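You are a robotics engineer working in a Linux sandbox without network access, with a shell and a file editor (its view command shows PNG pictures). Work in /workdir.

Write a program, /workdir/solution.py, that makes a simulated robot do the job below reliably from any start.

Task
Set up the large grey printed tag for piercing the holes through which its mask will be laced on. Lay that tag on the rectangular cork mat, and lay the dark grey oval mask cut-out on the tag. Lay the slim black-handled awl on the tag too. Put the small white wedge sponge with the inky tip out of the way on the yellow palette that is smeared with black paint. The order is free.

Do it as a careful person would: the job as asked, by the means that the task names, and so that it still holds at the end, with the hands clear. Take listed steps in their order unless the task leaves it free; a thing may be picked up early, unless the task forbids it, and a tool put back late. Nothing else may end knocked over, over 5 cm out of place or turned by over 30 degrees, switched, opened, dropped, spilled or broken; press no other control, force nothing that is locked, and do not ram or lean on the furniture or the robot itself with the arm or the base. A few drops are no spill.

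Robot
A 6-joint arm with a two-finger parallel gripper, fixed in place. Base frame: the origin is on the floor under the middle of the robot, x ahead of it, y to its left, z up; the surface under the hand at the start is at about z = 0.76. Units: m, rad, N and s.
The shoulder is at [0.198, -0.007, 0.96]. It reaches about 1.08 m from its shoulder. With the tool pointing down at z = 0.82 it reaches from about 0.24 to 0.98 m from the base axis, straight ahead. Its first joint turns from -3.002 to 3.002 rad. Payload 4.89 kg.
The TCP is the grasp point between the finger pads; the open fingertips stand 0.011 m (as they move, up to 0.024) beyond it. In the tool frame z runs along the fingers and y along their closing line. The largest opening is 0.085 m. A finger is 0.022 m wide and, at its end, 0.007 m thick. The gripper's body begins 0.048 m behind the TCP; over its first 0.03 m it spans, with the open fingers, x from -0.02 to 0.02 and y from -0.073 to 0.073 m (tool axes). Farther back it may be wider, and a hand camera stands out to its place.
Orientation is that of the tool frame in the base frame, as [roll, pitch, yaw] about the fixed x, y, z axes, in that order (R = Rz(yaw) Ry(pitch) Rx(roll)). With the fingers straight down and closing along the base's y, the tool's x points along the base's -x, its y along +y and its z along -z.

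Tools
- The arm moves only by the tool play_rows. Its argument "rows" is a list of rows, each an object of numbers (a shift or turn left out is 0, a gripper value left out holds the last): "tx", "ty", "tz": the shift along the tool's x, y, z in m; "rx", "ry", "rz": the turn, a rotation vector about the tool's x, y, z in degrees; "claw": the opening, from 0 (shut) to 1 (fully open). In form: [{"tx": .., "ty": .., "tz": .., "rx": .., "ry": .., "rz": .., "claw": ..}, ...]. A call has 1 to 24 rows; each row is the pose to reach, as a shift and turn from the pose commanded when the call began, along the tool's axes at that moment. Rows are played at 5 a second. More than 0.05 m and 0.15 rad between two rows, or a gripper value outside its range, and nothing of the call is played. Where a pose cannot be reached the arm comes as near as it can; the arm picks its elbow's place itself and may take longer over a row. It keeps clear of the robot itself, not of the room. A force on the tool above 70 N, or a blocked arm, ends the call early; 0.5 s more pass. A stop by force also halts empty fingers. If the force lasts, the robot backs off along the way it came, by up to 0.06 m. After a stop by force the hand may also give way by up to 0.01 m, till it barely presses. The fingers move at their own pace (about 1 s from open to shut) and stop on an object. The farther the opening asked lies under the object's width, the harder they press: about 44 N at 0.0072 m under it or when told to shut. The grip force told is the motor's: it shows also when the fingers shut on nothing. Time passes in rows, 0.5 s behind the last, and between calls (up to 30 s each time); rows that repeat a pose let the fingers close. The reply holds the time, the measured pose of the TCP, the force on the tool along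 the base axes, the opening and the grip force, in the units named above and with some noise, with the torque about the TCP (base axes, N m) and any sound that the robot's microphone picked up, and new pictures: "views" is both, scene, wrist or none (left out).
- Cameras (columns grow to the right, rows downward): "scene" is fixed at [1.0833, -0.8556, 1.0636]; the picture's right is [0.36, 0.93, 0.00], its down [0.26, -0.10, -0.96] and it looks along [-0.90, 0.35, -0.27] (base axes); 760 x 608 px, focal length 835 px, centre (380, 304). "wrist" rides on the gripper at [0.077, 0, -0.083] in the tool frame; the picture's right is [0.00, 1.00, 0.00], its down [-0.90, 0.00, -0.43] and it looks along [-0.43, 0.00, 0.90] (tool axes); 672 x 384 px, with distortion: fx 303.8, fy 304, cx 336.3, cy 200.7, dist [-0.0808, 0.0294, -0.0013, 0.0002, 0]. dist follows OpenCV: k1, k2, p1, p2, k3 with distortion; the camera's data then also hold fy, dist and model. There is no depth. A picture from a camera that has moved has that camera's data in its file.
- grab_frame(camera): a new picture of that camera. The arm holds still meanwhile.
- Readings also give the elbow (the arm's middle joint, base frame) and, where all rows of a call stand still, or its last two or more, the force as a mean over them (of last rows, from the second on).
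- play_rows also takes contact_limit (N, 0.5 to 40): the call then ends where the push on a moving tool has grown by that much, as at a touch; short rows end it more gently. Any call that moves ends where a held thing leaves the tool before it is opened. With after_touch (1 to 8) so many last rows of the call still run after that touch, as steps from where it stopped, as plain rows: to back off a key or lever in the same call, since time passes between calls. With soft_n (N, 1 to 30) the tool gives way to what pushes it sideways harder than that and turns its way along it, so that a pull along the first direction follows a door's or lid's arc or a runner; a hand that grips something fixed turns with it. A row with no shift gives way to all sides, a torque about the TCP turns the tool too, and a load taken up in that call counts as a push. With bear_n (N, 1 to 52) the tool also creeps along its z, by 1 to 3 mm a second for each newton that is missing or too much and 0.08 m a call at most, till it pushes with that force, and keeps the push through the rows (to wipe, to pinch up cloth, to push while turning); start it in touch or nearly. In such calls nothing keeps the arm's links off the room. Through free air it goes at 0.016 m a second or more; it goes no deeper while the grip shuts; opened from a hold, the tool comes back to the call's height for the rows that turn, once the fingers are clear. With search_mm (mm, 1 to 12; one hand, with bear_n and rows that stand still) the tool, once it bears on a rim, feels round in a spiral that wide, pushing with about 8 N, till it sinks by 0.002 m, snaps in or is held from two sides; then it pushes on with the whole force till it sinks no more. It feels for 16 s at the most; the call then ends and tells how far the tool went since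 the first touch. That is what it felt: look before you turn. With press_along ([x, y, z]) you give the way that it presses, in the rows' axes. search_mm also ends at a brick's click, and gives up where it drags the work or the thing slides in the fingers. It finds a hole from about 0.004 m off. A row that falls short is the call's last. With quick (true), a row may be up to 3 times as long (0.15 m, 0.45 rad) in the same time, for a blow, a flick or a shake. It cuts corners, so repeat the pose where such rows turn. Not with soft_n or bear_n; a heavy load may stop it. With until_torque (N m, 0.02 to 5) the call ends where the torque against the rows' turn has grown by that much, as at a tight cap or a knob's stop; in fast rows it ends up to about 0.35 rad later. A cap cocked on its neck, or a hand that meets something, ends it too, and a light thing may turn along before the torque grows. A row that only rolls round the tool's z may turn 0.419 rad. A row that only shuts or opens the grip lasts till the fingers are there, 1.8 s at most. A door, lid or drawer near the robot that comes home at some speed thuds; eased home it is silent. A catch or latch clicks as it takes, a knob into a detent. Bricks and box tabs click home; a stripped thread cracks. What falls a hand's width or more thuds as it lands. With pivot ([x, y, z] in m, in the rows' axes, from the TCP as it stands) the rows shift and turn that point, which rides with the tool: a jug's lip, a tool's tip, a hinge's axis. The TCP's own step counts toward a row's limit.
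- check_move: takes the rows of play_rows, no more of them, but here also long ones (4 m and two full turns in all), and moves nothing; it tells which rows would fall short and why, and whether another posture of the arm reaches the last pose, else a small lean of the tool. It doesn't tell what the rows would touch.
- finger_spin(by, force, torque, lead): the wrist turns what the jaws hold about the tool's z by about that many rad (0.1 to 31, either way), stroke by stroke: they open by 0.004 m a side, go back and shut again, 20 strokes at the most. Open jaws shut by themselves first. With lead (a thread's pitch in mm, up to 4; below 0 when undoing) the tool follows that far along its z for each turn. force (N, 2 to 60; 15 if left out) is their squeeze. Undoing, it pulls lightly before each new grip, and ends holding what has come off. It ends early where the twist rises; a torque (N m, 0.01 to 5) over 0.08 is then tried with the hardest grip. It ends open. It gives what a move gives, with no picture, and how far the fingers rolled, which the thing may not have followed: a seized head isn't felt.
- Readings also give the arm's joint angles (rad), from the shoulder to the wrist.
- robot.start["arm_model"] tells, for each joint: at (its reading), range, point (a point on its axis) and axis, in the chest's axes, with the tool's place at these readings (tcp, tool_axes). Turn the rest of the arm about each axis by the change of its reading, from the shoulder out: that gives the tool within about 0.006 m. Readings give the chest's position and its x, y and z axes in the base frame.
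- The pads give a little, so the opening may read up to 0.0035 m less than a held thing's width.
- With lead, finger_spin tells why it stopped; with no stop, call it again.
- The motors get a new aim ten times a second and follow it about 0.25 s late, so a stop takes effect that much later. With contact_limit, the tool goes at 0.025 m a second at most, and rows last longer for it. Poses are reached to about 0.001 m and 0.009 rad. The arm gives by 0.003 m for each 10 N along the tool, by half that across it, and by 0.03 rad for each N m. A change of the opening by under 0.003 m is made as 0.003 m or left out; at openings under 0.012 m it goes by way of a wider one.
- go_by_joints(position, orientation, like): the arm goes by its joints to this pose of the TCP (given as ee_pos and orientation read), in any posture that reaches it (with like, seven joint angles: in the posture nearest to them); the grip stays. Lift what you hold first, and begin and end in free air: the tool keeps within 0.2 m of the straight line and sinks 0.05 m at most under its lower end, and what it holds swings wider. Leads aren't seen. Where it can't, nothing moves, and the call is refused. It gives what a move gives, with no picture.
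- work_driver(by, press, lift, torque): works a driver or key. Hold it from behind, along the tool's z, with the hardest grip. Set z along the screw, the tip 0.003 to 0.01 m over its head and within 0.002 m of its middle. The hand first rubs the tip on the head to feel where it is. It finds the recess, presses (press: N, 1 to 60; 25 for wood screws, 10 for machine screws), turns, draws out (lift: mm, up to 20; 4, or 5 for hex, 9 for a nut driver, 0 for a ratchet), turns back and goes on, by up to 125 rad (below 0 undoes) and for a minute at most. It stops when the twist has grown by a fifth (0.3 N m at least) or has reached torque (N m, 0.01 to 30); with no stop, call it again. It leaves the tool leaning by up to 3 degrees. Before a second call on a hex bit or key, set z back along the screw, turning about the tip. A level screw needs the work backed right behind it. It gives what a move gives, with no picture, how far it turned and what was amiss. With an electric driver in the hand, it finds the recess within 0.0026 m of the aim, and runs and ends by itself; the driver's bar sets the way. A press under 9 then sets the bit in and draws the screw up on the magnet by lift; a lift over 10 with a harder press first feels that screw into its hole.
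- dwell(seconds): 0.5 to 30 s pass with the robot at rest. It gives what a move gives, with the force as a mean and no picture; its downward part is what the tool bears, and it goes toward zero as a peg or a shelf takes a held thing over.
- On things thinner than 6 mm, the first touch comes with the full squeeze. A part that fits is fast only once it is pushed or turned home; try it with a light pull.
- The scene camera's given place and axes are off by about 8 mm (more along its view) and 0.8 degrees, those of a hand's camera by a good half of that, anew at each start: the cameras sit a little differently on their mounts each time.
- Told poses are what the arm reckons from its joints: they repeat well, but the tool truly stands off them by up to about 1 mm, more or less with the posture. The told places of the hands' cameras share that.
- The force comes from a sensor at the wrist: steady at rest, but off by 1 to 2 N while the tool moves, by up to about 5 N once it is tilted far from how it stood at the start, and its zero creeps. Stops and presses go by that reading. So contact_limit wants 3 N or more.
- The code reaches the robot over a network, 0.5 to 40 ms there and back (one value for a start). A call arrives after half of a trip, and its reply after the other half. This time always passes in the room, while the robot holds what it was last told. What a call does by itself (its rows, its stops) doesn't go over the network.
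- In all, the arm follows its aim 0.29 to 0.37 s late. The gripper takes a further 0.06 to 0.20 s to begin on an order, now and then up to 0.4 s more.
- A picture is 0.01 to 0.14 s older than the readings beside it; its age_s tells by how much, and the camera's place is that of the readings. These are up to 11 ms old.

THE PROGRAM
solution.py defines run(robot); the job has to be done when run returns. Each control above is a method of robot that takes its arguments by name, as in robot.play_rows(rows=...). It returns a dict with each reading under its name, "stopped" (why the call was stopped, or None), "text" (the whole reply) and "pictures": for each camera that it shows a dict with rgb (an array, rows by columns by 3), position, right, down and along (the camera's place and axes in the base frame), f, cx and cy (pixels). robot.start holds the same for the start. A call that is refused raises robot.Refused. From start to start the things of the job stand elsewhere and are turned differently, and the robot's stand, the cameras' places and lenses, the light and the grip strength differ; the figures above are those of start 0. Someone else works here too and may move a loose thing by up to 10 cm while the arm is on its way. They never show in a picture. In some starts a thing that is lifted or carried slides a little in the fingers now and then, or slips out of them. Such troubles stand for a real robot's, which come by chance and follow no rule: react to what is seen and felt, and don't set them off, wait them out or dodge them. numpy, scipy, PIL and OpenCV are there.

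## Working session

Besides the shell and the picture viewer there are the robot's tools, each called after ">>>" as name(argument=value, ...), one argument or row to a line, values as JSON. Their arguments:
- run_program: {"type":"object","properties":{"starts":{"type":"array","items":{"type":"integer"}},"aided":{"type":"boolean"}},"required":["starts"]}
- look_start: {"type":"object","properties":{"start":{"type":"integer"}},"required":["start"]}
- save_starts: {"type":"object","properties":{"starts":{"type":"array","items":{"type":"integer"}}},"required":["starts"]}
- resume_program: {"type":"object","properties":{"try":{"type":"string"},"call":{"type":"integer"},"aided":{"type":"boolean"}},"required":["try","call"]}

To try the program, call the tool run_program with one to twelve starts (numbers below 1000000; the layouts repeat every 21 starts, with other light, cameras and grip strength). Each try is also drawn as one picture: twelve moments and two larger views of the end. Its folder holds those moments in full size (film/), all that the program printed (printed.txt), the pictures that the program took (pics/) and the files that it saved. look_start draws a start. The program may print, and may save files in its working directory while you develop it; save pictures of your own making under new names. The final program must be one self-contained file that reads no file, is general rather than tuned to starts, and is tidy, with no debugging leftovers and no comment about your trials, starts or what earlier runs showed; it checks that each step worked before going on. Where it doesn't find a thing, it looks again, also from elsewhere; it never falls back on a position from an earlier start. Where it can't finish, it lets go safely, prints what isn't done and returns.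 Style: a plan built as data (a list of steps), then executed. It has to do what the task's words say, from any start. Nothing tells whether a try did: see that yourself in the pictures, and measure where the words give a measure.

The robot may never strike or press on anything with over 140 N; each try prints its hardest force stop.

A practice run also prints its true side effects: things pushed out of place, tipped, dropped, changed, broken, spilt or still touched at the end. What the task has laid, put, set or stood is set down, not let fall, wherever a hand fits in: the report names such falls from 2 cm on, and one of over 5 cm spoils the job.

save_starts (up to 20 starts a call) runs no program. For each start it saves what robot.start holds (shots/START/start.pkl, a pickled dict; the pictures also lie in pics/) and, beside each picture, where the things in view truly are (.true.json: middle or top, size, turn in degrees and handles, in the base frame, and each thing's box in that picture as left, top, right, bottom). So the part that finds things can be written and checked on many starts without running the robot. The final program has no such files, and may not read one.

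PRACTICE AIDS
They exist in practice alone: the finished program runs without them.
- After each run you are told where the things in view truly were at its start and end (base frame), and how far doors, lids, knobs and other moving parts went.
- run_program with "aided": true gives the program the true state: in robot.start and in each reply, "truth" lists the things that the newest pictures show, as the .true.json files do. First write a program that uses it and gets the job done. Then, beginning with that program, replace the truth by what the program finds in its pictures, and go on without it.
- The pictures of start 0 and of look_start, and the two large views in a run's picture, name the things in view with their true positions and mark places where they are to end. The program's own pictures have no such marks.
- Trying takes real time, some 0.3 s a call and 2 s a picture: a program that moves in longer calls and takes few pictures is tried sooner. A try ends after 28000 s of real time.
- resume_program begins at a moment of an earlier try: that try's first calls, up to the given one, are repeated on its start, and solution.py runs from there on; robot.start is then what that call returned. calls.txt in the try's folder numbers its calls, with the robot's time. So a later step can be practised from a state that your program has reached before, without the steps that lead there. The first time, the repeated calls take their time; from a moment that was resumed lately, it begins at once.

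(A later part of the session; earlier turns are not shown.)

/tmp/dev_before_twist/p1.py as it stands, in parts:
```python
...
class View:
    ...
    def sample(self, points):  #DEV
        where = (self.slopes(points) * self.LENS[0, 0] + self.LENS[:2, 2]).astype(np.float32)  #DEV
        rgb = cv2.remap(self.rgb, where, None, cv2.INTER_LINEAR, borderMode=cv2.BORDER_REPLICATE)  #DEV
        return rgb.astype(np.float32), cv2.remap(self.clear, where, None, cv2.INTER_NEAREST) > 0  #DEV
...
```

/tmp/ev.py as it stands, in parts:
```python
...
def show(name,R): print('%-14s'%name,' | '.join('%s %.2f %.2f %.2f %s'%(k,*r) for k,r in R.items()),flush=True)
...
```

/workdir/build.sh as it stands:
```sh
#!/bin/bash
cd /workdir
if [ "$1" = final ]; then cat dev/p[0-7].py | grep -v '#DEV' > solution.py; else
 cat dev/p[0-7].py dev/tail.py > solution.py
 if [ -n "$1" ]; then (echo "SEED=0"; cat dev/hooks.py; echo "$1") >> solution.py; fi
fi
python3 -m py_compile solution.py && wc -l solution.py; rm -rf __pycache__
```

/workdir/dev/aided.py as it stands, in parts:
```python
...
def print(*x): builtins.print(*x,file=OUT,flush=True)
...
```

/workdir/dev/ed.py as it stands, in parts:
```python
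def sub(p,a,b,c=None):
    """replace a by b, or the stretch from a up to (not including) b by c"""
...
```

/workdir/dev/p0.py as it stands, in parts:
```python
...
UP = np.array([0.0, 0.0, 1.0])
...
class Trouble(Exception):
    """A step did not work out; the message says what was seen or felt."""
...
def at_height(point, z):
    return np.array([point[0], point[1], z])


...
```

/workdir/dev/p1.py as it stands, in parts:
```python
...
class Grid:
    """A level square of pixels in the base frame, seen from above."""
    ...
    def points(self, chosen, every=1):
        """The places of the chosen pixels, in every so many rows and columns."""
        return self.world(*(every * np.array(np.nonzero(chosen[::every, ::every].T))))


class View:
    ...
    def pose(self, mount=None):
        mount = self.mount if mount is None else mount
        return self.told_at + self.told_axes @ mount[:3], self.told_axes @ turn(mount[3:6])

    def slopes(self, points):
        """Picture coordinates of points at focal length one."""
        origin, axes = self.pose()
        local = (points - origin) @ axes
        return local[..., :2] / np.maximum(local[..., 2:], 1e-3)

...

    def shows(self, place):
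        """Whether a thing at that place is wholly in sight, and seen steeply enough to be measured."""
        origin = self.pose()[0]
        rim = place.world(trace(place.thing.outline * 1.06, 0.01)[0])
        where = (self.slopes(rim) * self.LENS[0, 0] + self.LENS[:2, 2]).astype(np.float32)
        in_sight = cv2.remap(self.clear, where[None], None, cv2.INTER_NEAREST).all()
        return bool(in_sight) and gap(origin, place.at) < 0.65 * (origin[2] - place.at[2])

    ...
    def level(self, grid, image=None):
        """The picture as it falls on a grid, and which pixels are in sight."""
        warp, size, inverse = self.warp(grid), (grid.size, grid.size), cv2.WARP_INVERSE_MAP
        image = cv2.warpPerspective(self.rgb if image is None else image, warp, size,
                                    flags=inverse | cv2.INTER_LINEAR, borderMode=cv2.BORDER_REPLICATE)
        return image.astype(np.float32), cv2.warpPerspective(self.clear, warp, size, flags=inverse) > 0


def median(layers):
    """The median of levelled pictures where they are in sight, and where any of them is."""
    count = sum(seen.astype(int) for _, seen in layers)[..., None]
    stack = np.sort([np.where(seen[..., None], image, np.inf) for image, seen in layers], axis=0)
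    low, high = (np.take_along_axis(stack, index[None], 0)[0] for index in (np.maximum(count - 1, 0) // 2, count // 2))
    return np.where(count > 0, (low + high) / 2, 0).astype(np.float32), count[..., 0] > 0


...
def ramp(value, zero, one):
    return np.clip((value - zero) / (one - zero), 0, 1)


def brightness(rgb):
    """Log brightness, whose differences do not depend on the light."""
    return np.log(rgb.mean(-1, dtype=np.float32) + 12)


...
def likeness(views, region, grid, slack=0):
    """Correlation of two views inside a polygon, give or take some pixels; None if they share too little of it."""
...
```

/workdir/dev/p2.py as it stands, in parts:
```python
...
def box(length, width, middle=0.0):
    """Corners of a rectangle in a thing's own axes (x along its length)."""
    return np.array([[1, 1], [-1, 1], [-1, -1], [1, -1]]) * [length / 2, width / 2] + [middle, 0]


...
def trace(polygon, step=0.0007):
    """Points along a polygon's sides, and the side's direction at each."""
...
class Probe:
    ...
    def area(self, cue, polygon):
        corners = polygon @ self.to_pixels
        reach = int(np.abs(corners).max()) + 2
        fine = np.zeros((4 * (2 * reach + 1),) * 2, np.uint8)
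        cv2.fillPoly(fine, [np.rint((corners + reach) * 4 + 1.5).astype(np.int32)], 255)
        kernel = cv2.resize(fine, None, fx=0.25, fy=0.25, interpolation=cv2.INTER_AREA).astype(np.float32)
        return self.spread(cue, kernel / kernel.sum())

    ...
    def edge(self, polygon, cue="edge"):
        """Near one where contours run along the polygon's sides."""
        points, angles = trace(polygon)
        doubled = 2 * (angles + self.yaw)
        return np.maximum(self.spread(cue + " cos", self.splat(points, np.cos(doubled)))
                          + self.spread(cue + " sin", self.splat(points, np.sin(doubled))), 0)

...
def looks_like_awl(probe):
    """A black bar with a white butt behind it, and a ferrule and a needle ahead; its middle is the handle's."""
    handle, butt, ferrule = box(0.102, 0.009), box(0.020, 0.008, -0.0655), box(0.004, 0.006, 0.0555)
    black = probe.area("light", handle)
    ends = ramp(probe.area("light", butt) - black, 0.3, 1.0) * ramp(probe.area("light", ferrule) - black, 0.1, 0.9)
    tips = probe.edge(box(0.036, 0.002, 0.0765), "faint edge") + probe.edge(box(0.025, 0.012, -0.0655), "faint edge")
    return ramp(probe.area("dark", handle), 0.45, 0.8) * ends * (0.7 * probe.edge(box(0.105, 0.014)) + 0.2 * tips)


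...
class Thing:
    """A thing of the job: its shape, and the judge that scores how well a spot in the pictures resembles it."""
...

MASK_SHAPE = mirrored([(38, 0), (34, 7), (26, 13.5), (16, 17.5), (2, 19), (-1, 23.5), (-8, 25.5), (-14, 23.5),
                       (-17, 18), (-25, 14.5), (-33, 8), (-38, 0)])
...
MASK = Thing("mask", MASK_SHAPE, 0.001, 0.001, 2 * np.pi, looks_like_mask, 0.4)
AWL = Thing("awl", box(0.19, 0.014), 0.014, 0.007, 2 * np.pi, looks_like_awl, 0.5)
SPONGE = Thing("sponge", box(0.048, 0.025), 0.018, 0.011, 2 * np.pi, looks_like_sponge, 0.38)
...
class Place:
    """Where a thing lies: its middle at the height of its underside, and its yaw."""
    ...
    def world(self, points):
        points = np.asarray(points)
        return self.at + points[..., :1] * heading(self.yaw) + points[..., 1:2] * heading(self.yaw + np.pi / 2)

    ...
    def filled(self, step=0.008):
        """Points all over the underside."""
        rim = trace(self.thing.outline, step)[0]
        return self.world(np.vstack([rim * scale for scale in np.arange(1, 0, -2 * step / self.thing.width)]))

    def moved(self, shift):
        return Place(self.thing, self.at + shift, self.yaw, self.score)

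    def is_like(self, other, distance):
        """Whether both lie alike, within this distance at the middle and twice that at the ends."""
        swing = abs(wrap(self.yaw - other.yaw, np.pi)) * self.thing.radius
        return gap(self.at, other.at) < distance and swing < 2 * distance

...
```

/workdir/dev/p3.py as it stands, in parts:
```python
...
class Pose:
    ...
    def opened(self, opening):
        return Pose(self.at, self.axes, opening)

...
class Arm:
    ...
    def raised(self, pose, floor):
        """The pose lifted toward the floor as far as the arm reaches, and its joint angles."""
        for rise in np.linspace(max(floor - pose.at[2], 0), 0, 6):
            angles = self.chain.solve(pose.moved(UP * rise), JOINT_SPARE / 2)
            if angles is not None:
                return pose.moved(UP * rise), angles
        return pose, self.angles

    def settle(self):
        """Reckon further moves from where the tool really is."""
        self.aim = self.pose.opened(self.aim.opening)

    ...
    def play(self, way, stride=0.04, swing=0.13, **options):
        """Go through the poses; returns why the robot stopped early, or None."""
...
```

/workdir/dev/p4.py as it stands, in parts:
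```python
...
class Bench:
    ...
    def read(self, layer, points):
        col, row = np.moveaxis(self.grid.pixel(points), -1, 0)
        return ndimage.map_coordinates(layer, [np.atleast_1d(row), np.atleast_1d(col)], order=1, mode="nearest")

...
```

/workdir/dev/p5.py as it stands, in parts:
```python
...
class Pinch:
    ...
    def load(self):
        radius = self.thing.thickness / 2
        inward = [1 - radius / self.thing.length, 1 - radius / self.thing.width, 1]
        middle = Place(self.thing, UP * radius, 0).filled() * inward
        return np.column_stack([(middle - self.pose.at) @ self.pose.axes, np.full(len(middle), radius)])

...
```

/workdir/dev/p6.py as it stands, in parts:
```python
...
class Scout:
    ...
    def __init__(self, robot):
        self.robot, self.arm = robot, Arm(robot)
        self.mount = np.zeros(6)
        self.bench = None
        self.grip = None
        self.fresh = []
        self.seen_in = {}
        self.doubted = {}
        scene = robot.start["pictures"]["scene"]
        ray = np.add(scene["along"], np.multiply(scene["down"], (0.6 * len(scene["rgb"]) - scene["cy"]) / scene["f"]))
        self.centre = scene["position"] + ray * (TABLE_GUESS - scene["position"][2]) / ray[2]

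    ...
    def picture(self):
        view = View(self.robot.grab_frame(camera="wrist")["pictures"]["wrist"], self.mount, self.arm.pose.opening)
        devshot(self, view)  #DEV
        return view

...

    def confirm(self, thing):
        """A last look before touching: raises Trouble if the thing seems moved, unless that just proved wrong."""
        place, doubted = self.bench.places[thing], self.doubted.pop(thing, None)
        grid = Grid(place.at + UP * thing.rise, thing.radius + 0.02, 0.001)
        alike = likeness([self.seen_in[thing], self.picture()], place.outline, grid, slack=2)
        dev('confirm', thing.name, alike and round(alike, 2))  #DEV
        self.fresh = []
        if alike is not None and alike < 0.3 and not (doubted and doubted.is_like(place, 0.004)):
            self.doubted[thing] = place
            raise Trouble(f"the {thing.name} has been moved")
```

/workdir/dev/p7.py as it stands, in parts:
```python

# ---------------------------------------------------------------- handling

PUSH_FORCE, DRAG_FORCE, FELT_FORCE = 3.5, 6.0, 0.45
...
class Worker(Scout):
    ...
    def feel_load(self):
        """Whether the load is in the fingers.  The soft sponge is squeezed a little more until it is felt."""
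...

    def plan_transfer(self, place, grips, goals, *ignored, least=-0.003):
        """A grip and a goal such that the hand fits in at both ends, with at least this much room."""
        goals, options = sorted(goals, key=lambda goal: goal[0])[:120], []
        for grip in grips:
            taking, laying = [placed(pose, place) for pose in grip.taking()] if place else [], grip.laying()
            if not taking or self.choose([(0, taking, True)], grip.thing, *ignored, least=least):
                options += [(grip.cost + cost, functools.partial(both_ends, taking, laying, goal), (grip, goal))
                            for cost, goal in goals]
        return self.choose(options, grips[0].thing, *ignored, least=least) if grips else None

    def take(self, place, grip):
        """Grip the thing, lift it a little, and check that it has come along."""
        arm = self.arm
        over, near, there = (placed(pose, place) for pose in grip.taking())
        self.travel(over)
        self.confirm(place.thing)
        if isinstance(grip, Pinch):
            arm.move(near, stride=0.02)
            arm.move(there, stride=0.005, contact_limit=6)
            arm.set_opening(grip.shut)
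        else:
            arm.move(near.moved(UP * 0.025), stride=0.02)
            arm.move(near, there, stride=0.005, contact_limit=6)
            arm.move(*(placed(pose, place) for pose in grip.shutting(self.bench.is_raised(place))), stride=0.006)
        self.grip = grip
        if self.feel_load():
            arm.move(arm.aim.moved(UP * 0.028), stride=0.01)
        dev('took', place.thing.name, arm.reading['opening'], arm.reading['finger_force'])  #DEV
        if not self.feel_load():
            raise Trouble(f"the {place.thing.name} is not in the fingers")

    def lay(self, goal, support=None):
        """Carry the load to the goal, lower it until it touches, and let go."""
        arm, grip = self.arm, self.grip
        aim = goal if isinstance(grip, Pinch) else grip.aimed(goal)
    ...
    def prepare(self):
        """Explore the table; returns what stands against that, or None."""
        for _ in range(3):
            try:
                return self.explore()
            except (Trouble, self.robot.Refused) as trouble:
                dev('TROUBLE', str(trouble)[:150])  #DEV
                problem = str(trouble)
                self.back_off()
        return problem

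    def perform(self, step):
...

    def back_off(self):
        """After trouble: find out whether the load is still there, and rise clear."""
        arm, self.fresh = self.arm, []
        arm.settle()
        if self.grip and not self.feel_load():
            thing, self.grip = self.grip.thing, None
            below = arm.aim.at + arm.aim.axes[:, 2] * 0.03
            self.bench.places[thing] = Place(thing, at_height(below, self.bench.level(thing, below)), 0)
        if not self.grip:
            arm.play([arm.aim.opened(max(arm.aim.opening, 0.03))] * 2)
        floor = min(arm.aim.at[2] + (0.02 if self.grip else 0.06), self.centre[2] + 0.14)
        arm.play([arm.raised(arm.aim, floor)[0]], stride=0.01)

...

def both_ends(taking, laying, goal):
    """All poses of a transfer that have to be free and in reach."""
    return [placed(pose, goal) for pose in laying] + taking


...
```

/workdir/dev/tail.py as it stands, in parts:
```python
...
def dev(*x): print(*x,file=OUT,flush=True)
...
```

View /tmp/a.png

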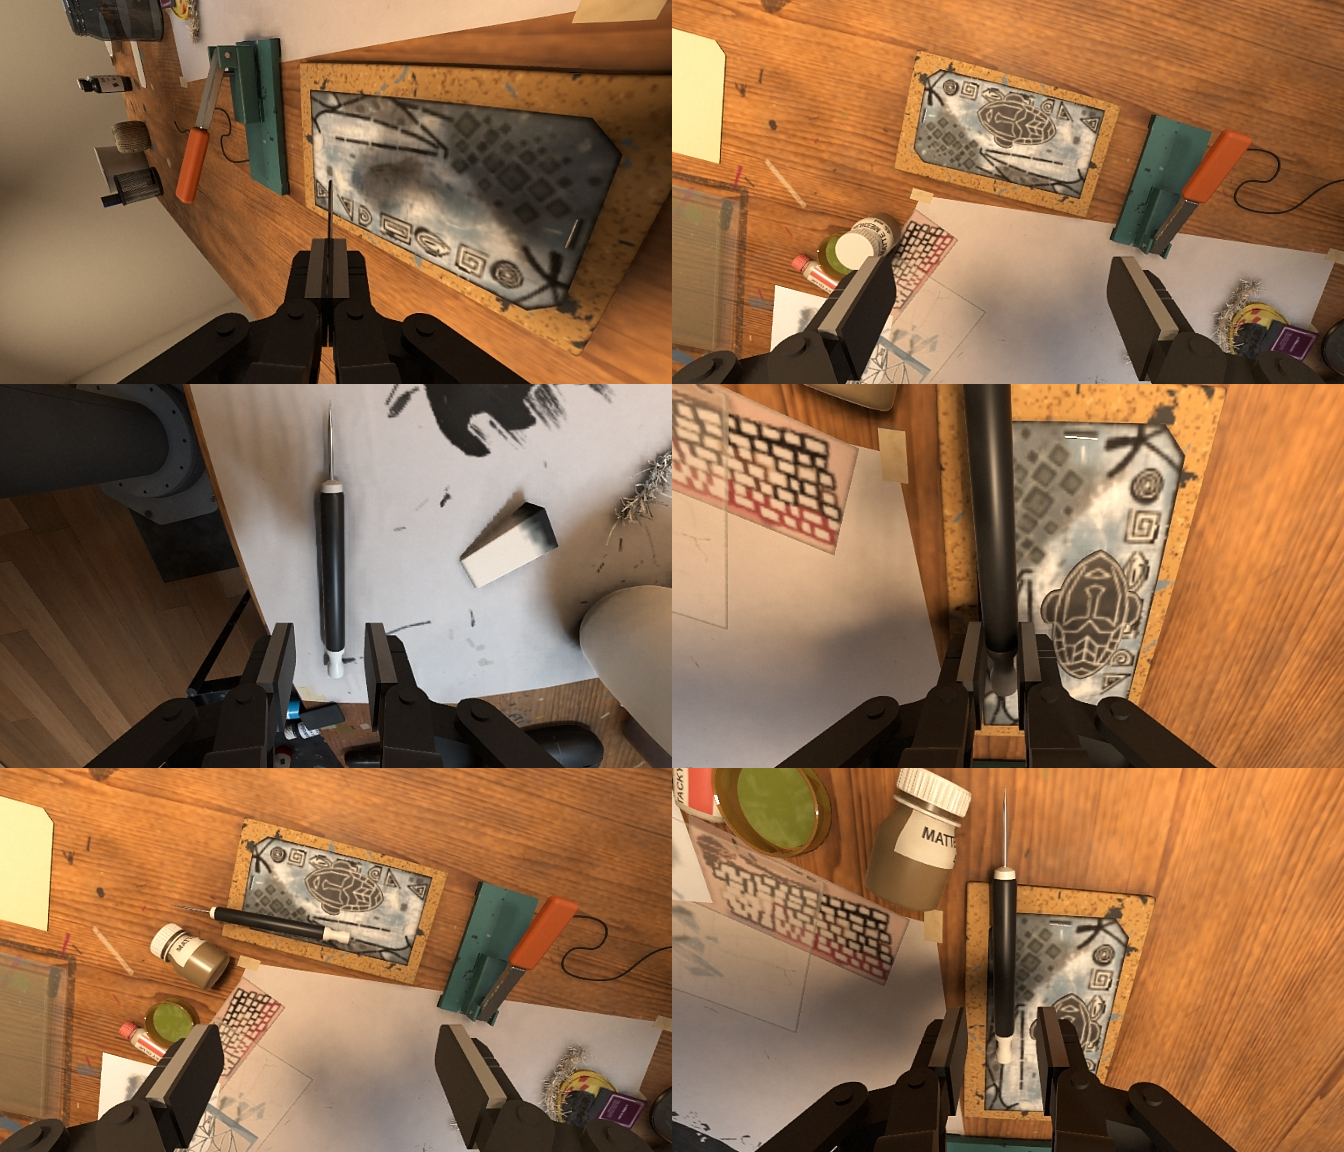

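```bash
cd /workdir; cat > solution.py <<'E'
def run(robot):
    r = robot.grab_frame(camera="wrist")
    s = robot.grab_frame(camera="scene")
    print(r.get("ee_pos", robot.start["ee_pos"]), robot.start["opening"])
    for t in r["truth"] + s["truth"]:
        if t["name"] in ("awl", "medium jar"): print(t["name"], t.get("centre"), t.get("yaw"), t.get("tilt"))
E
```

```text
(no output)
```

>>> resume_program(
  try="048_start216",
  call=113,
  aided=true,
)

```text
start 216: the program ran to its end; ended at 328 s after 2 calls; force stops 0; side effects: none; picture: runs/049_start216/film.png
truly, at the start (base frame, m): printed tag middle [0.455, -0.482, 0.761], turned -137.0 degrees; cork piercing mat top [0.7, -0.58, 0.768], turned -135.0 degrees; mask cut-out middle [0.46, -0.629, 0.804], turned -135.0 degrees; awl middle [0.196, -0.468, 0.767], turned 33.0 degrees; wedge sponge middle [0.265, -0.553, 0.767]; paint palette middle [0.336, -0.725, 0.765], turned -135.0 degrees; coffee mug middle [0.258, -0.677, 0.81], turned -127.0 degrees; short eyelash yarn middle [0.362, -0.593, 0.761]; thread spool middle [0.46, -0.629, 0.782], turned -135.0 degrees; cord offcut middle [0.374, -0.666, 0.761]; long eyelash yarn middle [0.373, -0.697, 0.761]; rubber roller middle [0.109, -0.643, 0.777], turned to -0.0 degrees (shut 0.0, open 360.0); plastic spatula middle [0.274, -0.73, 0.764], turned -135.0 degrees; plastic card middle [0.328, -0.752, 0.767], turned -135.0 degrees; punch pin middle [0.55, -0.662, 0.787], slid to -0.0 (shut 0.0, open 0.006); leaf stencil middle [0.555, -0.331, 0.761], its own corners [[0.565, -0.197, 0.761], [0.448, -0.25, 0.761], [0.545, -0.464, 0.76], [0.661, -0.412, 0.761]], 100% lying open
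truly, at the end (base frame, m): printed tag middle [0.702, -0.583, 0.769], turned -44.0 degrees; cork piercing mat top [0.7, -0.58, 0.768], turned -135.0 degrees; mask cut-out middle [0.707, -0.596, 0.77], turned 135.0 degrees; awl middle [0.237, -0.433, 0.767], turned 33.0 degrees; wedge sponge middle [0.265, -0.553, 0.767]; paint palette middle [0.336, -0.725, 0.765], turned -135.0 degrees; rubber roller middle [0.109, -0.643, 0.777], turned to -0.0 degrees (shut 0.0, open 360.0); coffee mug middle [0.258, -0.677, 0.81], turned -127.0 degrees; short eyelash yarn middle [0.362, -0.593, 0.761]; computer mouse middle [0.141, -0.725, 0.773], turned -135.0 degrees; cord offcut middle [0.374, -0.666, 0.761]; plastic spatula middle [0.274, -0.73, 0.764], turned -135.0 degrees; long eyelash yarn middle [0.373, -0.697, 0.761]; thread spool middle [0.457, -0.627, 0.782], turned -135.0 degrees; plastic card middle [0.328, -0.752, 0.767], turned -135.0 degrees; plastic cup middle [0.218, -0.786, 0.797], turned -135.0 degrees
truly, parts that move: rubber roller turns from 0 (shut) to 360 (open) degrees: -0 at the start, -0 to -0 on the way, -0 at the end; punch pin slides from 0 (shut) to 6 (open) mm: -0 at the start, -0 to -0 on the way, -0 at the end; punch lever turns from 0 (shut) to 24 (open) degrees: -0 at the start, -0 to -0 on the way, -0 at the end
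[0.1871, -0.4731, 0.7858] 0.0295
awl [0.237, -0.433, 0.767] 33.0 39
awl [0.237, -0.433, 0.767] 33.0 39
```

>>> resume_program(
  try="048_start216",
  call=115,
  aided=true,
)

```text
start 216: the program ran to its end; ended at 332 s after 2 calls; force stops 0; side effects: awl is still touched; picture: runs/050_start216/film.png
truly, at the start (base frame, m): printed tag middle [0.455, -0.482, 0.761], turned -137.0 degrees; cork piercing mat top [0.7, -0.58, 0.768], turned -135.0 degrees; mask cut-out middle [0.46, -0.629, 0.804], turned -135.0 degrees; awl middle [0.196, -0.468, 0.767], turned 33.0 degrees; wedge sponge middle [0.265, -0.553, 0.767]; paint palette middle [0.336, -0.725, 0.765], turned -135.0 degrees; coffee mug middle [0.258, -0.677, 0.81], turned -127.0 degrees; short eyelash yarn middle [0.362, -0.593, 0.761]; thread spool middle [0.46, -0.629, 0.782], turned -135.0 degrees; cord offcut middle [0.374, -0.666, 0.761]; long eyelash yarn middle [0.373, -0.697, 0.761]; rubber roller middle [0.109, -0.643, 0.777], turned to -0.0 degrees (shut 0.0, open 360.0); plastic spatula middle [0.274, -0.73, 0.764], turned -135.0 degrees; plastic card middle [0.328, -0.752, 0.767], turned -135.0 degrees; punch pin middle [0.55, -0.662, 0.787], slid to -0.0 (shut 0.0, open 0.006); leaf stencil middle [0.555, -0.331, 0.761], its own corners [[0.565, -0.197, 0.761], [0.448, -0.25, 0.761], [0.545, -0.464, 0.76], [0.661, -0.412, 0.761]], 100% lying open
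truly, at the end (base frame, m): printed tag middle [0.702, -0.583, 0.769], turned -44.0 degrees; cork piercing mat top [0.7, -0.58, 0.768], turned -135.0 degrees; mask cut-out middle [0.707, -0.596, 0.77], turned 135.0 degrees; awl middle [0.24, -0.436, 0.796], turned 35.0 degrees; wedge sponge middle [0.265, -0.553, 0.767]; paint palette middle [0.336, -0.725, 0.765], turned -135.0 degrees; rubber roller middle [0.109, -0.643, 0.777], turned to -0.0 degrees (shut 0.0, open 360.0); coffee mug middle [0.258, -0.677, 0.81], turned -127.0 degrees; short eyelash yarn middle [0.362, -0.593, 0.761]; computer mouse middle [0.141, -0.725, 0.773], turned -135.0 degrees; cord offcut middle [0.374, -0.666, 0.761]; plastic spatula middle [0.274, -0.73, 0.764], turned -135.0 degrees; long eyelash yarn middle [0.373, -0.697, 0.761]; thread spool middle [0.457, -0.627, 0.782], turned -135.0 degrees; plastic cup middle [0.218, -0.786, 0.797], turned -135.0 degrees; plastic card middle [0.328, -0.752, 0.767], turned -135.0 degrees
truly, parts that move: rubber roller turns from 0 (shut) to 360 (open) degrees: -0 at the start, -0 to -0 on the way, -0 at the end; punch pin slides from 0 (shut) to 6 (open) mm: -0 at the start, -0 to -0 on the way, -0 at the end
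[0.1871, -0.473, 0.8143] 0.014
awl [0.24, -0.436, 0.796] 35.0 25
awl [0.24, -0.436, 0.796] 35.0 25
```

```bash
cd /workdir; ./build.sh final; ls runs | tail -3; tail runs/049*/printed.txt runs/050*/printed.txt
```

```text
1638 solution.py
048_start221
049_start216
050_start216
==> runs/049_start216/printed.txt <==
[0.1871, -0.4731, 0.7858] 0.0295
awl [0.237, -0.433, 0.767] 33.0 39
awl [0.237, -0.433, 0.767] 33.0 39

==> runs/050_start216/printed.txt <==
[0.1871, -0.473, 0.8143] 0.014
awl [0.24, -0.436, 0.796] 35.0 25
awl [0.24, -0.436, 0.796] 35.0 25
```

```bash
cd /workdir; rm -rf dev_bak_1430; cp -r dev dev_bak_1430; python3 - <<'E'
exec(open('/workdir/dev/ed.py').read())
sub('p1.py','''    def shows(self, place):''','''    def sample(self, image, points):
        """The values of a picture-sized image where these points show."""
        where = (self.slopes(points) * self.LENS[0, 0] + self.LENS[:2, 2]).astype(np.float32)
        return cv2.remap(image, where.reshape(1, -1, 2), None, cv2.INTER_NEAREST).reshape(points.shape[:-1])

    def shows(self, place):''')
sub('p1.py','''        rim = place.world(trace(place.thing.outline * 1.06, 0.01)[0])
''','''        return bool(in_sight)''','''        in_sight = self.sample(self.clear, place.world(trace(place.thing.outline * 1.06, 0.01)[0])).all()
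''')
sub('p2.py','''AWL = Thing(''','''HANDLE_LENGTH = 0.105
AWL = Thing(''')
sub('p2.py','''HANDLE_LENGTH = 0.105
AWL = Thing(''','''AWL = Thing(''')
sub('p2.py','''MASK_SHAPE = ''','''HANDLE_LENGTH = 0.105
MASK_SHAPE = ''')
sub('p2.py','''    return ramp(probe.area("dark", handle), 0.45, 0.8) * ends * (0.7 * probe.edge(box(0.105, 0.014)) + 0.2 * tips)''',
'''    sides = probe.edge(box(HANDLE_LENGTH, AWL.width))
    return ramp(probe.area("dark", handle), 0.45, 0.8) * ends * (0.7 * sides + 0.2 * tips)''')
sub('p5.py','''        radius = self.thing.thickness / 2
        inward = [1 - radius / self.thing.length, 1 - radius / self.thing.width, 1]
        middle = Place(self.thing, UP * radius, 0).filled() * inward
''','''        """The thing as balls in the tool frame, a quarter longer in case it slides in the fingers."""
        radius = self.thing.thickness / 2
        scale = [1.25 - radius / self.thing.length, 1 - radius / self.thing.width, 1]
        middle = Place(self.thing, UP * radius, 0).filled() * scale
''')
sub('p6.py','''    def confirm(self, thing):''','''
# ---------------------------------------------------------------- handling''' if False else None,'''    def doubts(self, place, check, failed):
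        """Whether a failed check counts: not if it has just given a false alarm at the same place."""
        earlier = self.alarms.pop((check, place.thing), None)
        if failed and not (earlier and earlier.is_like(place, 0.006)):
            self.alarms[check, place.thing] = place
        return (check, place.thing) in self.alarms

    def confirm(self, thing):
        """A last look before touching: raises Trouble if the thing seems moved."""
        place = self.bench.places[thing]
        grid = Grid(place.at + UP * thing.rise, thing.radius + 0.02, 0.001)
        alike = likeness([self.seen_in[thing], self.picture()], place.outline, grid, slack=2)
        dev('confirm', thing.name, alike and round(alike, 2))  #DEV
        self.fresh = []
        if self.doubts(place, "place", alike is not None and alike < 0.3):
            raise Trouble(f"the {thing.name} has been moved")
''')
sub('p6.py','self.doubted = {}','self.alarms = {}')
sub('p7.py','''    def plan_transfer(''','''    def awl_offset(self):
        """How far from its middle the awl is held, by where the black handle ends on the camera's side."""
        view, held = self.picture(), self.grip.pose
        along, across = np.meshgrid(np.arange(0.014, 0.086, 0.001), np.linspace(-0.004, 0.004, 7))
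        strip = np.dstack([along * np.sign(held.axes[0, 0]), across, np.full_like(along, 0.01)])
        light = np.median(view.sample(brightness(view.rgb), self.arm.pose.world((strip - held.at) @ held.axes)), 0)
        beyond = np.append(light[:-1] > light[:8].min() + 0.6, True)
        dev('hold: end %.3f' % along[0, beyond.argmax()], np.round(light[::3] - light[:8].min(), 1).tolist())  #DEV
        return abs(along[0, beyond.argmax()] - HANDLE_LENGTH / 2)

    def plan_transfer(''')
sub('p7.py','''            raise Trouble(f"the {place.thing.name} is not in the fingers")
''','''            raise Trouble(f"the {place.thing.name} is not in the fingers")
        if place.thing is AWL and self.doubts(place, "hold", self.awl_offset() > 0.018):
            self.let_go()
            raise Trouble("the awl was taken off its middle")
''')
sub('p7.py','''    def back_off(self):''','''def both_ends''','''    def drop_grip(self):
        """The load has left the fingers: expect it on what lies under them."""
        aim, thing, self.grip = self.arm.aim, self.grip.thing, None
        below = aim.at + aim.axes[:, 2] * 0.03
        self.bench.places[thing] = Place(thing, at_height(below, self.bench.level(thing, below)), 0)

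    def back_off(self):
        """After trouble: find out whether the load is still there, and rise clear."""
        arm, self.fresh = self.arm, []
        arm.settle()
        if self.grip and not self.feel_load():
            self.drop_grip()
        if not self.grip:
            arm.play([arm.aim.opened(max(arm.aim.opening, 0.03))] * 2)
        floor = min(arm.aim.at[2] + (0.02 if self.grip else 0.06), self.centre[2] + 0.14)
        arm.play([arm.raised(arm.aim, floor)[0]], stride=0.01)

    def let_go(self):
        """Set a load down on whatever is under it."""
        arm = self.arm
        if self.grip:
            arm.play([arm.aim.moved(-UP * 0.2)], stride=0.002, contact_limit=3.5)
            arm.play([arm.aim.opened(max(arm.aim.opening + 0.016, 0.03))] * 3)
            self.drop_grip()
            self.back_off()


''')
sub('p7.py','''                dev('TROUBLE', str(trouble)[:150])  #DEV
                problem = str(trouble)
                self.back_off()
        self.let_go()''','''                dev('TROUBLE', str(trouble)[:150])  #DEV
                problem = str(trouble)
                print(f"Setback while trying to {step}: {problem}")
                self.back_off()
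        self.let_go()''')
E
tail -22 dev/p6.py; sed -n '/def sample/,/def slid/p' dev/p1.py; ./build.sh
```

```text
            place = self.follow(self.bench.places[thing]) if thing in self.bench.places else None
        if place is None:
            raise Trouble(f"the {thing.name} is nowhere to be seen")
        self.bench.places[thing] = place
        return place

    def doubts(self, place, check, failed):
        """Whether a failed check counts: not if it has just given a false alarm at the same place."""
        earlier = self.alarms.pop((check, place.thing), None)
        if failed and not (earlier and earlier.is_like(place, 0.006)):
            self.alarms[check, place.thing] = place
        return (check, place.thing) in self.alarms

    def confirm(self, thing):
        """A last look before touching: raises Trouble if the thing seems moved."""
        place = self.bench.places[thing]
        grid = Grid(place.at + UP * thing.rise, thing.radius + 0.02, 0.001)
        alike = likeness([self.seen_in[thing], self.picture()], place.outline, grid, slack=2)
        dev('confirm', thing.name, alike and round(alike, 2))  #DEV
        self.fresh = []
        if self.doubts(place, "place", alike is not None and alike < 0.3):
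            raise Trouble(f"the {thing.name} has been moved")
    def sample(self, image, points):
        """The values of a picture-sized image where these points show."""
        where = (self.slopes(points) * self.LENS[0, 0] + self.LENS[:2, 2]).astype(np.float32)
        return cv2.remap(image, where.reshape(1, -1, 2), None, cv2.INTER_NEAREST).reshape(points.shape[:-1])

    def shows(self, place):
        """Whether a thing at that place is wholly in sight, and seen steeply enough to be measured."""
        origin = self.pose()[0]
        in_sight = self.sample(self.clear, place.world(trace(place.thing.outline * 1.06, 0.01)[0])).all()
        return bool(in_sight) and gap(origin, place.at) < 0.65 * (origin[2] - place.at[2])

    def slid(self, place, z):
1729 solution.py
```

```bash
cd /workdir; ls; cat build.sh; cat dev/p7*
```

```text
build.sh
dev
dev_bak_0730
dev_bak_1430
final_048.py.bak
pics
runs
shots
solution.py
start0
tab.py
#!/bin/bash
cd /workdir
if [ "$1" = final ]; then cat dev/p[0-7].py | grep -v '#DEV' > solution.py; else
 cat dev/p[0-7].py dev/tail.py > solution.py
 if [ -n "$1" ]; then (echo "SEED=0"; cat dev/hooks.py; echo "$1") >> solution.py; fi
fi
python3 -m py_compile solution.py && wc -l solution.py; rm -rf __pycache__

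# ---------------------------------------------------------------- handling

PUSH_FORCE, DRAG_FORCE, FELT_FORCE = 3.5, 6.0, 0.45


@dataclass
class Step:
    """Lay one thing on another."""
    thing: Thing
    onto: Thing
    goals: object        # yields (cost, place) for the thing
    core: float          # share of the thing's outline that has to lie over the support

    def __str__(self):
        return f"lay the {self.thing.name} on the {self.onto.name}"


class Worker(Scout):
    """Takes things up and lays them down."""

    def feel_load(self):
        """Whether the load is in the fingers.  The soft sponge is squeezed a little more until it is felt."""
        arm, grip = self.arm, self.grip
        if grip.thing is not SPONGE:
            return arm.reading["opening"] > (0.008 if grip.thing is AWL else 0.00025)
        while arm.reading["finger_force"] < FELT_FORCE and grip.shut > 0.01:
            grip.shut -= 0.0035
            arm.play([arm.aim.opened(grip.shut)] * 3)
        return arm.reading["finger_force"] >= FELT_FORCE

    def awl_offset(self):
        """How far from its middle the awl is held, by where the black handle ends on the camera's side."""
        view, held = self.picture(), self.grip.pose
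        along, across = np.meshgrid(np.arange(0.014, 0.086, 0.001), np.linspace(-0.004, 0.004, 7))
        strip = np.dstack([along * np.sign(held.axes[0, 0]), across, np.full_like(along, 0.01)])
        light = np.median(view.sample(brightness(view.rgb), self.arm.pose.world((strip - held.at) @ held.axes)), 0)
        beyond = np.append(light[:-1] > light[:8].min() + 0.6, True)
        dev('hold: end %.3f' % along[0, beyond.argmax()], np.round(light[::3] - light[:8].min(), 1).tolist())  #DEV
        return abs(along[0, beyond.argmax()] - HANDLE_LENGTH / 2)

    def plan_transfer(self, place, grips, goals, *ignored, least=-0.003):
        """A grip and a goal such that the hand fits in at both ends, with at least this much room."""
        goals, options = sorted(goals, key=lambda goal: goal[0])[:120], []
        for grip in grips:
            taking, laying = [placed(pose, place) for pose in grip.taking()] if place else [], grip.laying()
            if not taking or self.choose([(0, taking, True)], grip.thing, *ignored, least=least):
                options += [(grip.cost + cost, functools.partial(both_ends, taking, laying, goal), (grip, goal))
                            for cost, goal in goals]
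        return self.choose(options, grips[0].thing, *ignored, least=least) if grips else None

    def take(self, place, grip):
        """Grip the thing, lift it a little, and check that it has come along."""
        arm = self.arm
        over, near, there = (placed(pose, place) for pose in grip.taking())
        self.travel(over)
        self.confirm(place.thing)
        if isinstance(grip, Pinch):
            arm.move(near, stride=0.02)
            arm.move(there, stride=0.005, contact_limit=6)
            arm.set_opening(grip.shut)
        else:
            arm.move(near.moved(UP * 0.025), stride=0.02)
            arm.move(near, there, stride=0.005, contact_limit=6)
            arm.move(*(placed(pose, place) for pose in grip.shutting(self.bench.is_raised(place))), stride=0.006)
        self.grip = grip
        if self.feel_load():
            arm.move(arm.aim.moved(UP * 0.028), stride=0.01)
        dev('took', place.thing.name, arm.reading['opening'], arm.reading['finger_force'])  #DEV
        if not self.feel_load():
            raise Trouble(f"the {place.thing.name} is not in the fingers")
        if place.thing is AWL and self.doubts(place, "hold", self.awl_offset() > 0.018):
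            self.let_go()
            raise Trouble("the awl was taken off its middle")

    def lay(self, goal, support=None):
        """Carry the load to the goal, lower it until it touches, and let go."""
        arm, grip = self.arm, self.grip
        aim = goal if isinstance(grip, Pinch) else grip.aimed(goal)
        self.travel(placed(grip.carrying, aim).moved(UP * 0.025))
        dev('over', goal.thing.name, arm.reading['opening'], arm.reading['finger_force'])  #DEV
        if not self.feel_load():
            raise Trouble(f"the {goal.thing.name} is no longer in the fingers")
        if support:
            self.confirm(support)
        there = placed(grip.carrying, aim)
        if isinstance(grip, Pinch):
            arm.move(there.moved(UP * 0.009), stride=0.015)
            arm.play([there], stride=0.002, contact_limit=3.5)
        else:
            self.touch_down(there)
        dev('touch dz %.4f' % (arm.pose.at[2] - there.at[2]), arm.reading['contact_force'])  #DEV
        self.bench.places[goal.thing], self.grip, self.fresh = goal, None, []
        if isinstance(grip, Pinch):
            arm.set_opening(grip.release)
            arm.move(arm.aim.moved(UP * 0.02), stride=0.005)
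        else:
            arm.set_opening(grip.WIDE)
            arm.move(*(placed(pose, aim) for pose in grip.letting_down()), stride=0.004, swing=0.06)
        arm.move(placed(grip.laying()[0 if isinstance(grip, Pinch) else -1], aim), stride=0.025)

    def move_thick(self, thing, goals, support=None):
        """The awl and the sponge are pinched from above."""
        place = self.locate(thing)
        plan = self.plan_transfer(place, list(pinches(thing)), goals)
        if plan is None:
            raise Trouble(f"the hand does not fit in at the {thing.name} or where it is to go")
        dev('plan', thing.name, self.why, 'grip cost %.4f' % plan[0].cost)  #DEV
        self.take(place, plan[0])
        self.lay(plan[1], support)

    def free_bites(self, place, margin):
        """The bites at which the lower finger passes the table by this margin."""
        return [bite for bite in bites(place.thing)
                if all(self.bench.over_table(balls_at(placed(pose, place))) > margin for pose in bite.taking()[1:])]

    def pushing(self, stretch):
        """The poses and the force that slide a card: from behind its rim, or by a drag on its face, on a bare track."""
        bench, place = self.bench, stretch[0]
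        direction = bearing(place.own(stretch[-1].at))
        ahead, left, opening = heading(direction), heading(direction + np.pi / 2), 0.3 * max(place.thing.width, 0.06)
        rear, tips = (place.thing.outline @ ahead[:2]).min(), np.outer([-1, 0, 1], left) * (opening / 2 + 0.007)
        styles = []
        for share, aside in itertools.product((0.4, 0, 0.7, -0.4, -0.7), (0, 0.02, -0.02, 0.05, -0.05)):
            point = ahead * rear * share + left * aside
            if place.depth(place.world(point + tips)).min() > 0.001:
                styles.append((0.01 + 0.004 * abs(share - 0.4) + 0.1 * abs(aside), [point] * 4, DRAG_FORCE))
        square = abs(np.sin(direction * (2 if place.thing is TAG else 1))) + abs(stretch[-1].yaw - place.yaw) < 0.001
        behind = place.world(np.vstack([ahead * (rear - back) + tips for back in (0.01, 0.03)]))
        if square and place.at[2] < bench.table + 0.004 and not bench.taken(behind, place.thing).any():
            styles.append((0, np.outer(rear - np.linspace(0.017, 0.011, 4), ahead), PUSH_FORCE))
        options = []
        for cost, points, force in styles:
            track = np.vstack([there.world(point + tips) for there, point in zip(stretch, points)])
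            if bench.inset(track).min() <= 0:
                continue
            cost += 0.05 * bench.read(bench.litter, track).mean()
            for flip, tilt in itertools.product((0, np.pi), (0, 12, -12, 24, -24)):
                axes = leaning(direction + flip, 0, tilt)
                way = [placed(standing(point, axes, [opening], 0), there) for there, point in zip(stretch, points)]
                poses = [way[0].moved(UP * 0.06)] + way
                options.append((cost + 0.0004 * abs(tilt) + 0.0001 * flip, poses, (way, force)))
        return self.choose(options, AWL, place.thing)

    def stroke(self, thing, way, force):
        """Move the fingertips along the table with a steady force on it, so that they neither ride up nor slip."""
        arm = self.arm
        self.travel(way[0].moved(UP * 0.06))
        unloaded = arm.reading["contact_force"][2]
        self.confirm(thing)
        self.touch_down(way[0])
        for last, pose in zip(way, way[1:]):
            missing = force - (arm.reading["contact_force"][2] - unloaded)
            dev('   push F %.1f z %.4f' % (force - missing, arm.pose.at[2]))  #DEV
            pressed = arm.aim.moved(-UP * np.clip(0.0003 * missing, -0.001, 0.00035 * force))
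            onward = pose.moved(UP * (pressed.at[2] - pose.at[2]))
            with contextlib.suppress(Slip):
                arm.move(pressed, onward, stride=0.005, swing=0.04, contact_limit=force + 14)
            card, twist = self.bench.places[thing], turn_between(last.axes, pose.axes) @ last.axes[2]
            self.bench.places[thing] = Place(thing, card.at + pose.at - last.at, card.yaw + twist)
        lifted = arm.aim.moved(UP * 0.006 + 0.001 * heading(bearing(way[0].at - way[-1].at)))
        with contextlib.suppress(Slip):
            arm.move(lifted)
        arm.move(lifted.moved(UP * 0.06))

    def plan_slide(self, place, goals):
        """The cheapest slide to where the card can be taken: its first stroke, and the points that it needs clear."""
        bench, hazards = self.bench, self.bench.hazards(place)
        best, least_cost = None, np.inf
        for effort, end, margin in sorted(bench.brinks(place), key=lambda brink: brink[0]):
            if effort >= least_cost:
                break
            slides = []
            for bow in (0, 0.04, -0.04, 0.08, -0.08):
                stretches = slide(place, end, bow)
                way = sum(stretches, [])
                if bench.inset([there.at for there in way]).min() > min(bench.inset([place.at, end.at])) - 0.002:
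                    swept = bench.grid.stencil(*(np.vstack([a.outline, b.outline]) for a, b in zip(way, way[1:])))
                    slides.append((effort + 25 * abs(bow) + hazards[swept].sum(), stretches, swept))
            slides = sorted((option for option in slides if option[0] < least_cost), key=lambda option: option[0])
            grips = self.free_bites(end, margin) if slides else []
            roomy = self.plan_transfer(end, grips, goals, AWL, least=0.006)
            plan = roomy or self.plan_transfer(end, grips, goals, AWL)
            for cost, stretches, swept in slides if plan else []:
                cost += 0 if roomy else 0.5
                if cost < least_cost and all(map(self.pushing, stretches)):
                    hand = np.vstack([balls_at(placed(pose, end))[:, :3] for pose in plan[0].taking()])
                    needed = np.vstack([bench.grid.points(swept, 2), hand[hand[:, 2] < bench.table + 0.035]])
                    best, least_cost = (self.pushing(stretches[0]), needed), cost
                    why = 'slide cost %.1f effort %.1f to %s twist %.0f stretches %d F %.1f' % (cost, effort, np.round(end.at[:2], 3), np.degrees(end.yaw - place.yaw), len(stretches), best[0][1])  #DEV
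        if best is None:
            raise Trouble(f"there is no way to slide the {place.thing.name} to the table's edge")
        dev(why)  #DEV
        return best

    def in_the_way(self, points):
        """The awl or the sponge, if it lies on the table among these points."""
        for thing in (AWL, SPONGE):
            place = self.bench.places.get(thing)
            if place and place.at[2] < self.bench.table + 0.004 and place.depth(points).max() > -0.14:
                place = self.locate(thing)
                if place.depth(points).max() > -0.014:
                    return place
        return None

    def move_card(self, thing, goals, support):
        """A card is taken where it overhangs; from the bare table it is first slid to the edge, a stretch at a time."""
        goals = list(goals)
        for _ in range(12):
            place = self.locate(thing)
            plan = self.plan_transfer(place, self.free_bites(place, 0.004), goals)
            if plan:
                dev('plan', thing.name, self.why, 'bite', round(np.degrees(plan[0].yaw + place.yaw)), round(plan[0].aside, 3), plan[0].side, 'lay', round(np.degrees(wrap(plan[0].yaw + plan[1].yaw))))  #DEV
                self.take(place, plan[0])
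                return self.lay(plan[1], support)
            if self.bench.is_raised(place):
                break
            stroke, needed = self.plan_slide(place, goals)
            blocking = self.in_the_way(needed)
            if blocking:
                self.move_thick(blocking.thing, out_of_the_way(self.bench, blocking, needed))
            else:
                self.stroke(thing, *stroke)
        raise Trouble(f"the fingers cannot get under the {thing.name}")

    def straighten(self, card, support):
        """Push the corner of a card that sticks out the most back to the rim of its support."""
        corners = support.own(card.outline)
        beyond = np.abs(corners) - [support.thing.length / 2, support.thing.width / 2]
        options = []
        for corner, axis in zip(*np.nonzero(beyond > 0.3 * beyond.max())):
            outward, sideways = np.eye(2)[[axis, 1 - axis]] * np.sign(corners[corner])
            point = support.world(corners[corner] - sideways * 0.012 + outward * 0.018)
            direction = bearing(support.world(-outward) - support.at)
            for flip, tilt in itertools.product((0, np.pi), (0, 12, -12, 24, -24, 36, -36)):
                axes = leaning(direction + flip, 0, tilt)
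                first = standing(at_height(point, card.at[2]), axes, [0.012], self.bench.table)
                shift = heading(direction) * min(beyond[corner, axis] + 0.017 - 0.011 / np.cos(np.radians(tilt)), 0.07)
                cost = 0.0003 * abs(tilt) + 0.5 * (beyond.max() - beyond[corner, axis])
                way = [first.moved(shift * part) for part in (0, 0.5, 1)]
                options.append((cost, [first.moved(UP * 0.06)] + way, (way, 2.5)))
        stroke = self.choose(options, card.thing)
        if stroke is None:
            raise Trouble(f"the hand cannot get at the {card.thing.name}'s rim")
        self.stroke(card.thing, *stroke)

    def overhang(self, step):
        """How far the thing's core sticks out over its support, as the pictures show it now."""
        support, place = self.locate(step.onto), self.locate(step.thing)
        return -support.depth(place.world(step.thing.outline * step.core)).min()

    def advance(self, step):
        """One try at a step."""
        if self.grip and self.grip.thing is not step.thing:
            return self.let_go()
        support = self.locate(step.onto)
        if self.grip:
            plan = self.plan_transfer(None, [self.grip], step.goals(self))
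            return self.lay(plan[1], step.onto) if plan else self.let_go()
        if step.thing is TAG and support.depth(self.locate(TAG).filled()).max() > 0.02:
            return self.straighten(self.bench.places[TAG], support)
        (self.move_card if step.thing in (TAG, MASK) else self.move_thick)(step.thing, step.goals(self), step.onto)

    def prepare(self):
        """Explore the table; returns what stands against that, or None."""
        for _ in range(3):
            try:
                return self.explore()
            except (Trouble, self.robot.Refused) as trouble:
                dev('TROUBLE', str(trouble)[:150])  #DEV
                problem = str(trouble)
                self.back_off()
        return problem

    def perform(self, step):
        """Work at a step until the pictures show it done; returns what stands against that, or None."""
        problem = None
        for attempt in range(10):
            try:
                places = self.bench.places
                near = all(thing in places for thing in (step.thing, step.onto)) and \
                    places[step.onto].depth(places[step.thing].at)[0] > -0.02
                if near and not self.grip:
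                    overhang = self.overhang(step)
                    dev('overhang', step.thing.name, round(overhang, 4))  #DEV
                    if overhang < 0.003 + 0.001 * attempt:
                        return None
                    problem = f"it sticks out by {overhang:.3f} m"
                if attempt < 9:
                    self.advance(step)
            except (Trouble, self.robot.Refused) as trouble:
                dev('TROUBLE', str(trouble)[:150])  #DEV
                problem = str(trouble)
                print(f"Setback while trying to {step}: {problem}")
                self.back_off()
        self.let_go()
        return problem or "it is not on there"

    def drop_grip(self):
        """The load has left the fingers: expect it on what lies under them."""
        aim, thing, self.grip = self.arm.aim, self.grip.thing, None
        below = aim.at + aim.axes[:, 2] * 0.03
        self.bench.places[thing] = Place(thing, at_height(below, self.bench.level(thing, below)), 0)

    def back_off(self):
        """After trouble: find out whether the load is still there, and rise clear."""
        arm, self.fresh = self.arm, []
        arm.settle()
        if self.grip and not self.feel_load():
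            self.drop_grip()
        if not self.grip:
            arm.play([arm.aim.opened(max(arm.aim.opening, 0.03))] * 2)
        floor = min(arm.aim.at[2] + (0.02 if self.grip else 0.06), self.centre[2] + 0.14)
        arm.play([arm.raised(arm.aim, floor)[0]], stride=0.01)

    def let_go(self):
        """Set a load down on whatever is under it."""
        arm = self.arm
        if self.grip:
            arm.play([arm.aim.moved(-UP * 0.2)], stride=0.002, contact_limit=3.5)
            arm.play([arm.aim.opened(max(arm.aim.opening + 0.016, 0.03))] * 3)
            self.drop_grip()
            self.back_off()


def both_ends(taking, laying, goal):
    """All poses of a transfer that have to be free and in reach."""
    return [placed(pose, goal) for pose in laying] + taking


# -------------------------------------------------------------------- plan

PLAN = [
    Step(TAG, MAT, square_on_mat, 1.0),
    Step(MASK, TAG, on_far_half, 0.6),
    Step(AWL, TAG, beside_mask, 0.6),
    Step(SPONGE, PALETTE, on_paint, 0.5),
]


def run(robot):
    """Do the plan's steps, then go through them once more to see that each still holds."""
    worker = Worker(robot)
    problem = worker.prepare()
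    if problem:
        print(f"Nothing is done ({problem}).")
        return
    problems = {}
    for step in PLAN + PLAN:
        dev('== %s  t=%s' % (step, worker.arm.reading['time_s']))  #DEV
        if not problems.get(step.thing):
            problems[step.thing] = "its support is not in place" if problems.get(step.onto) else worker.perform(step)
    for step in PLAN:
        if problems[step.thing]:
            print(f"Not done: {step} ({problems[step.thing]}).")
```

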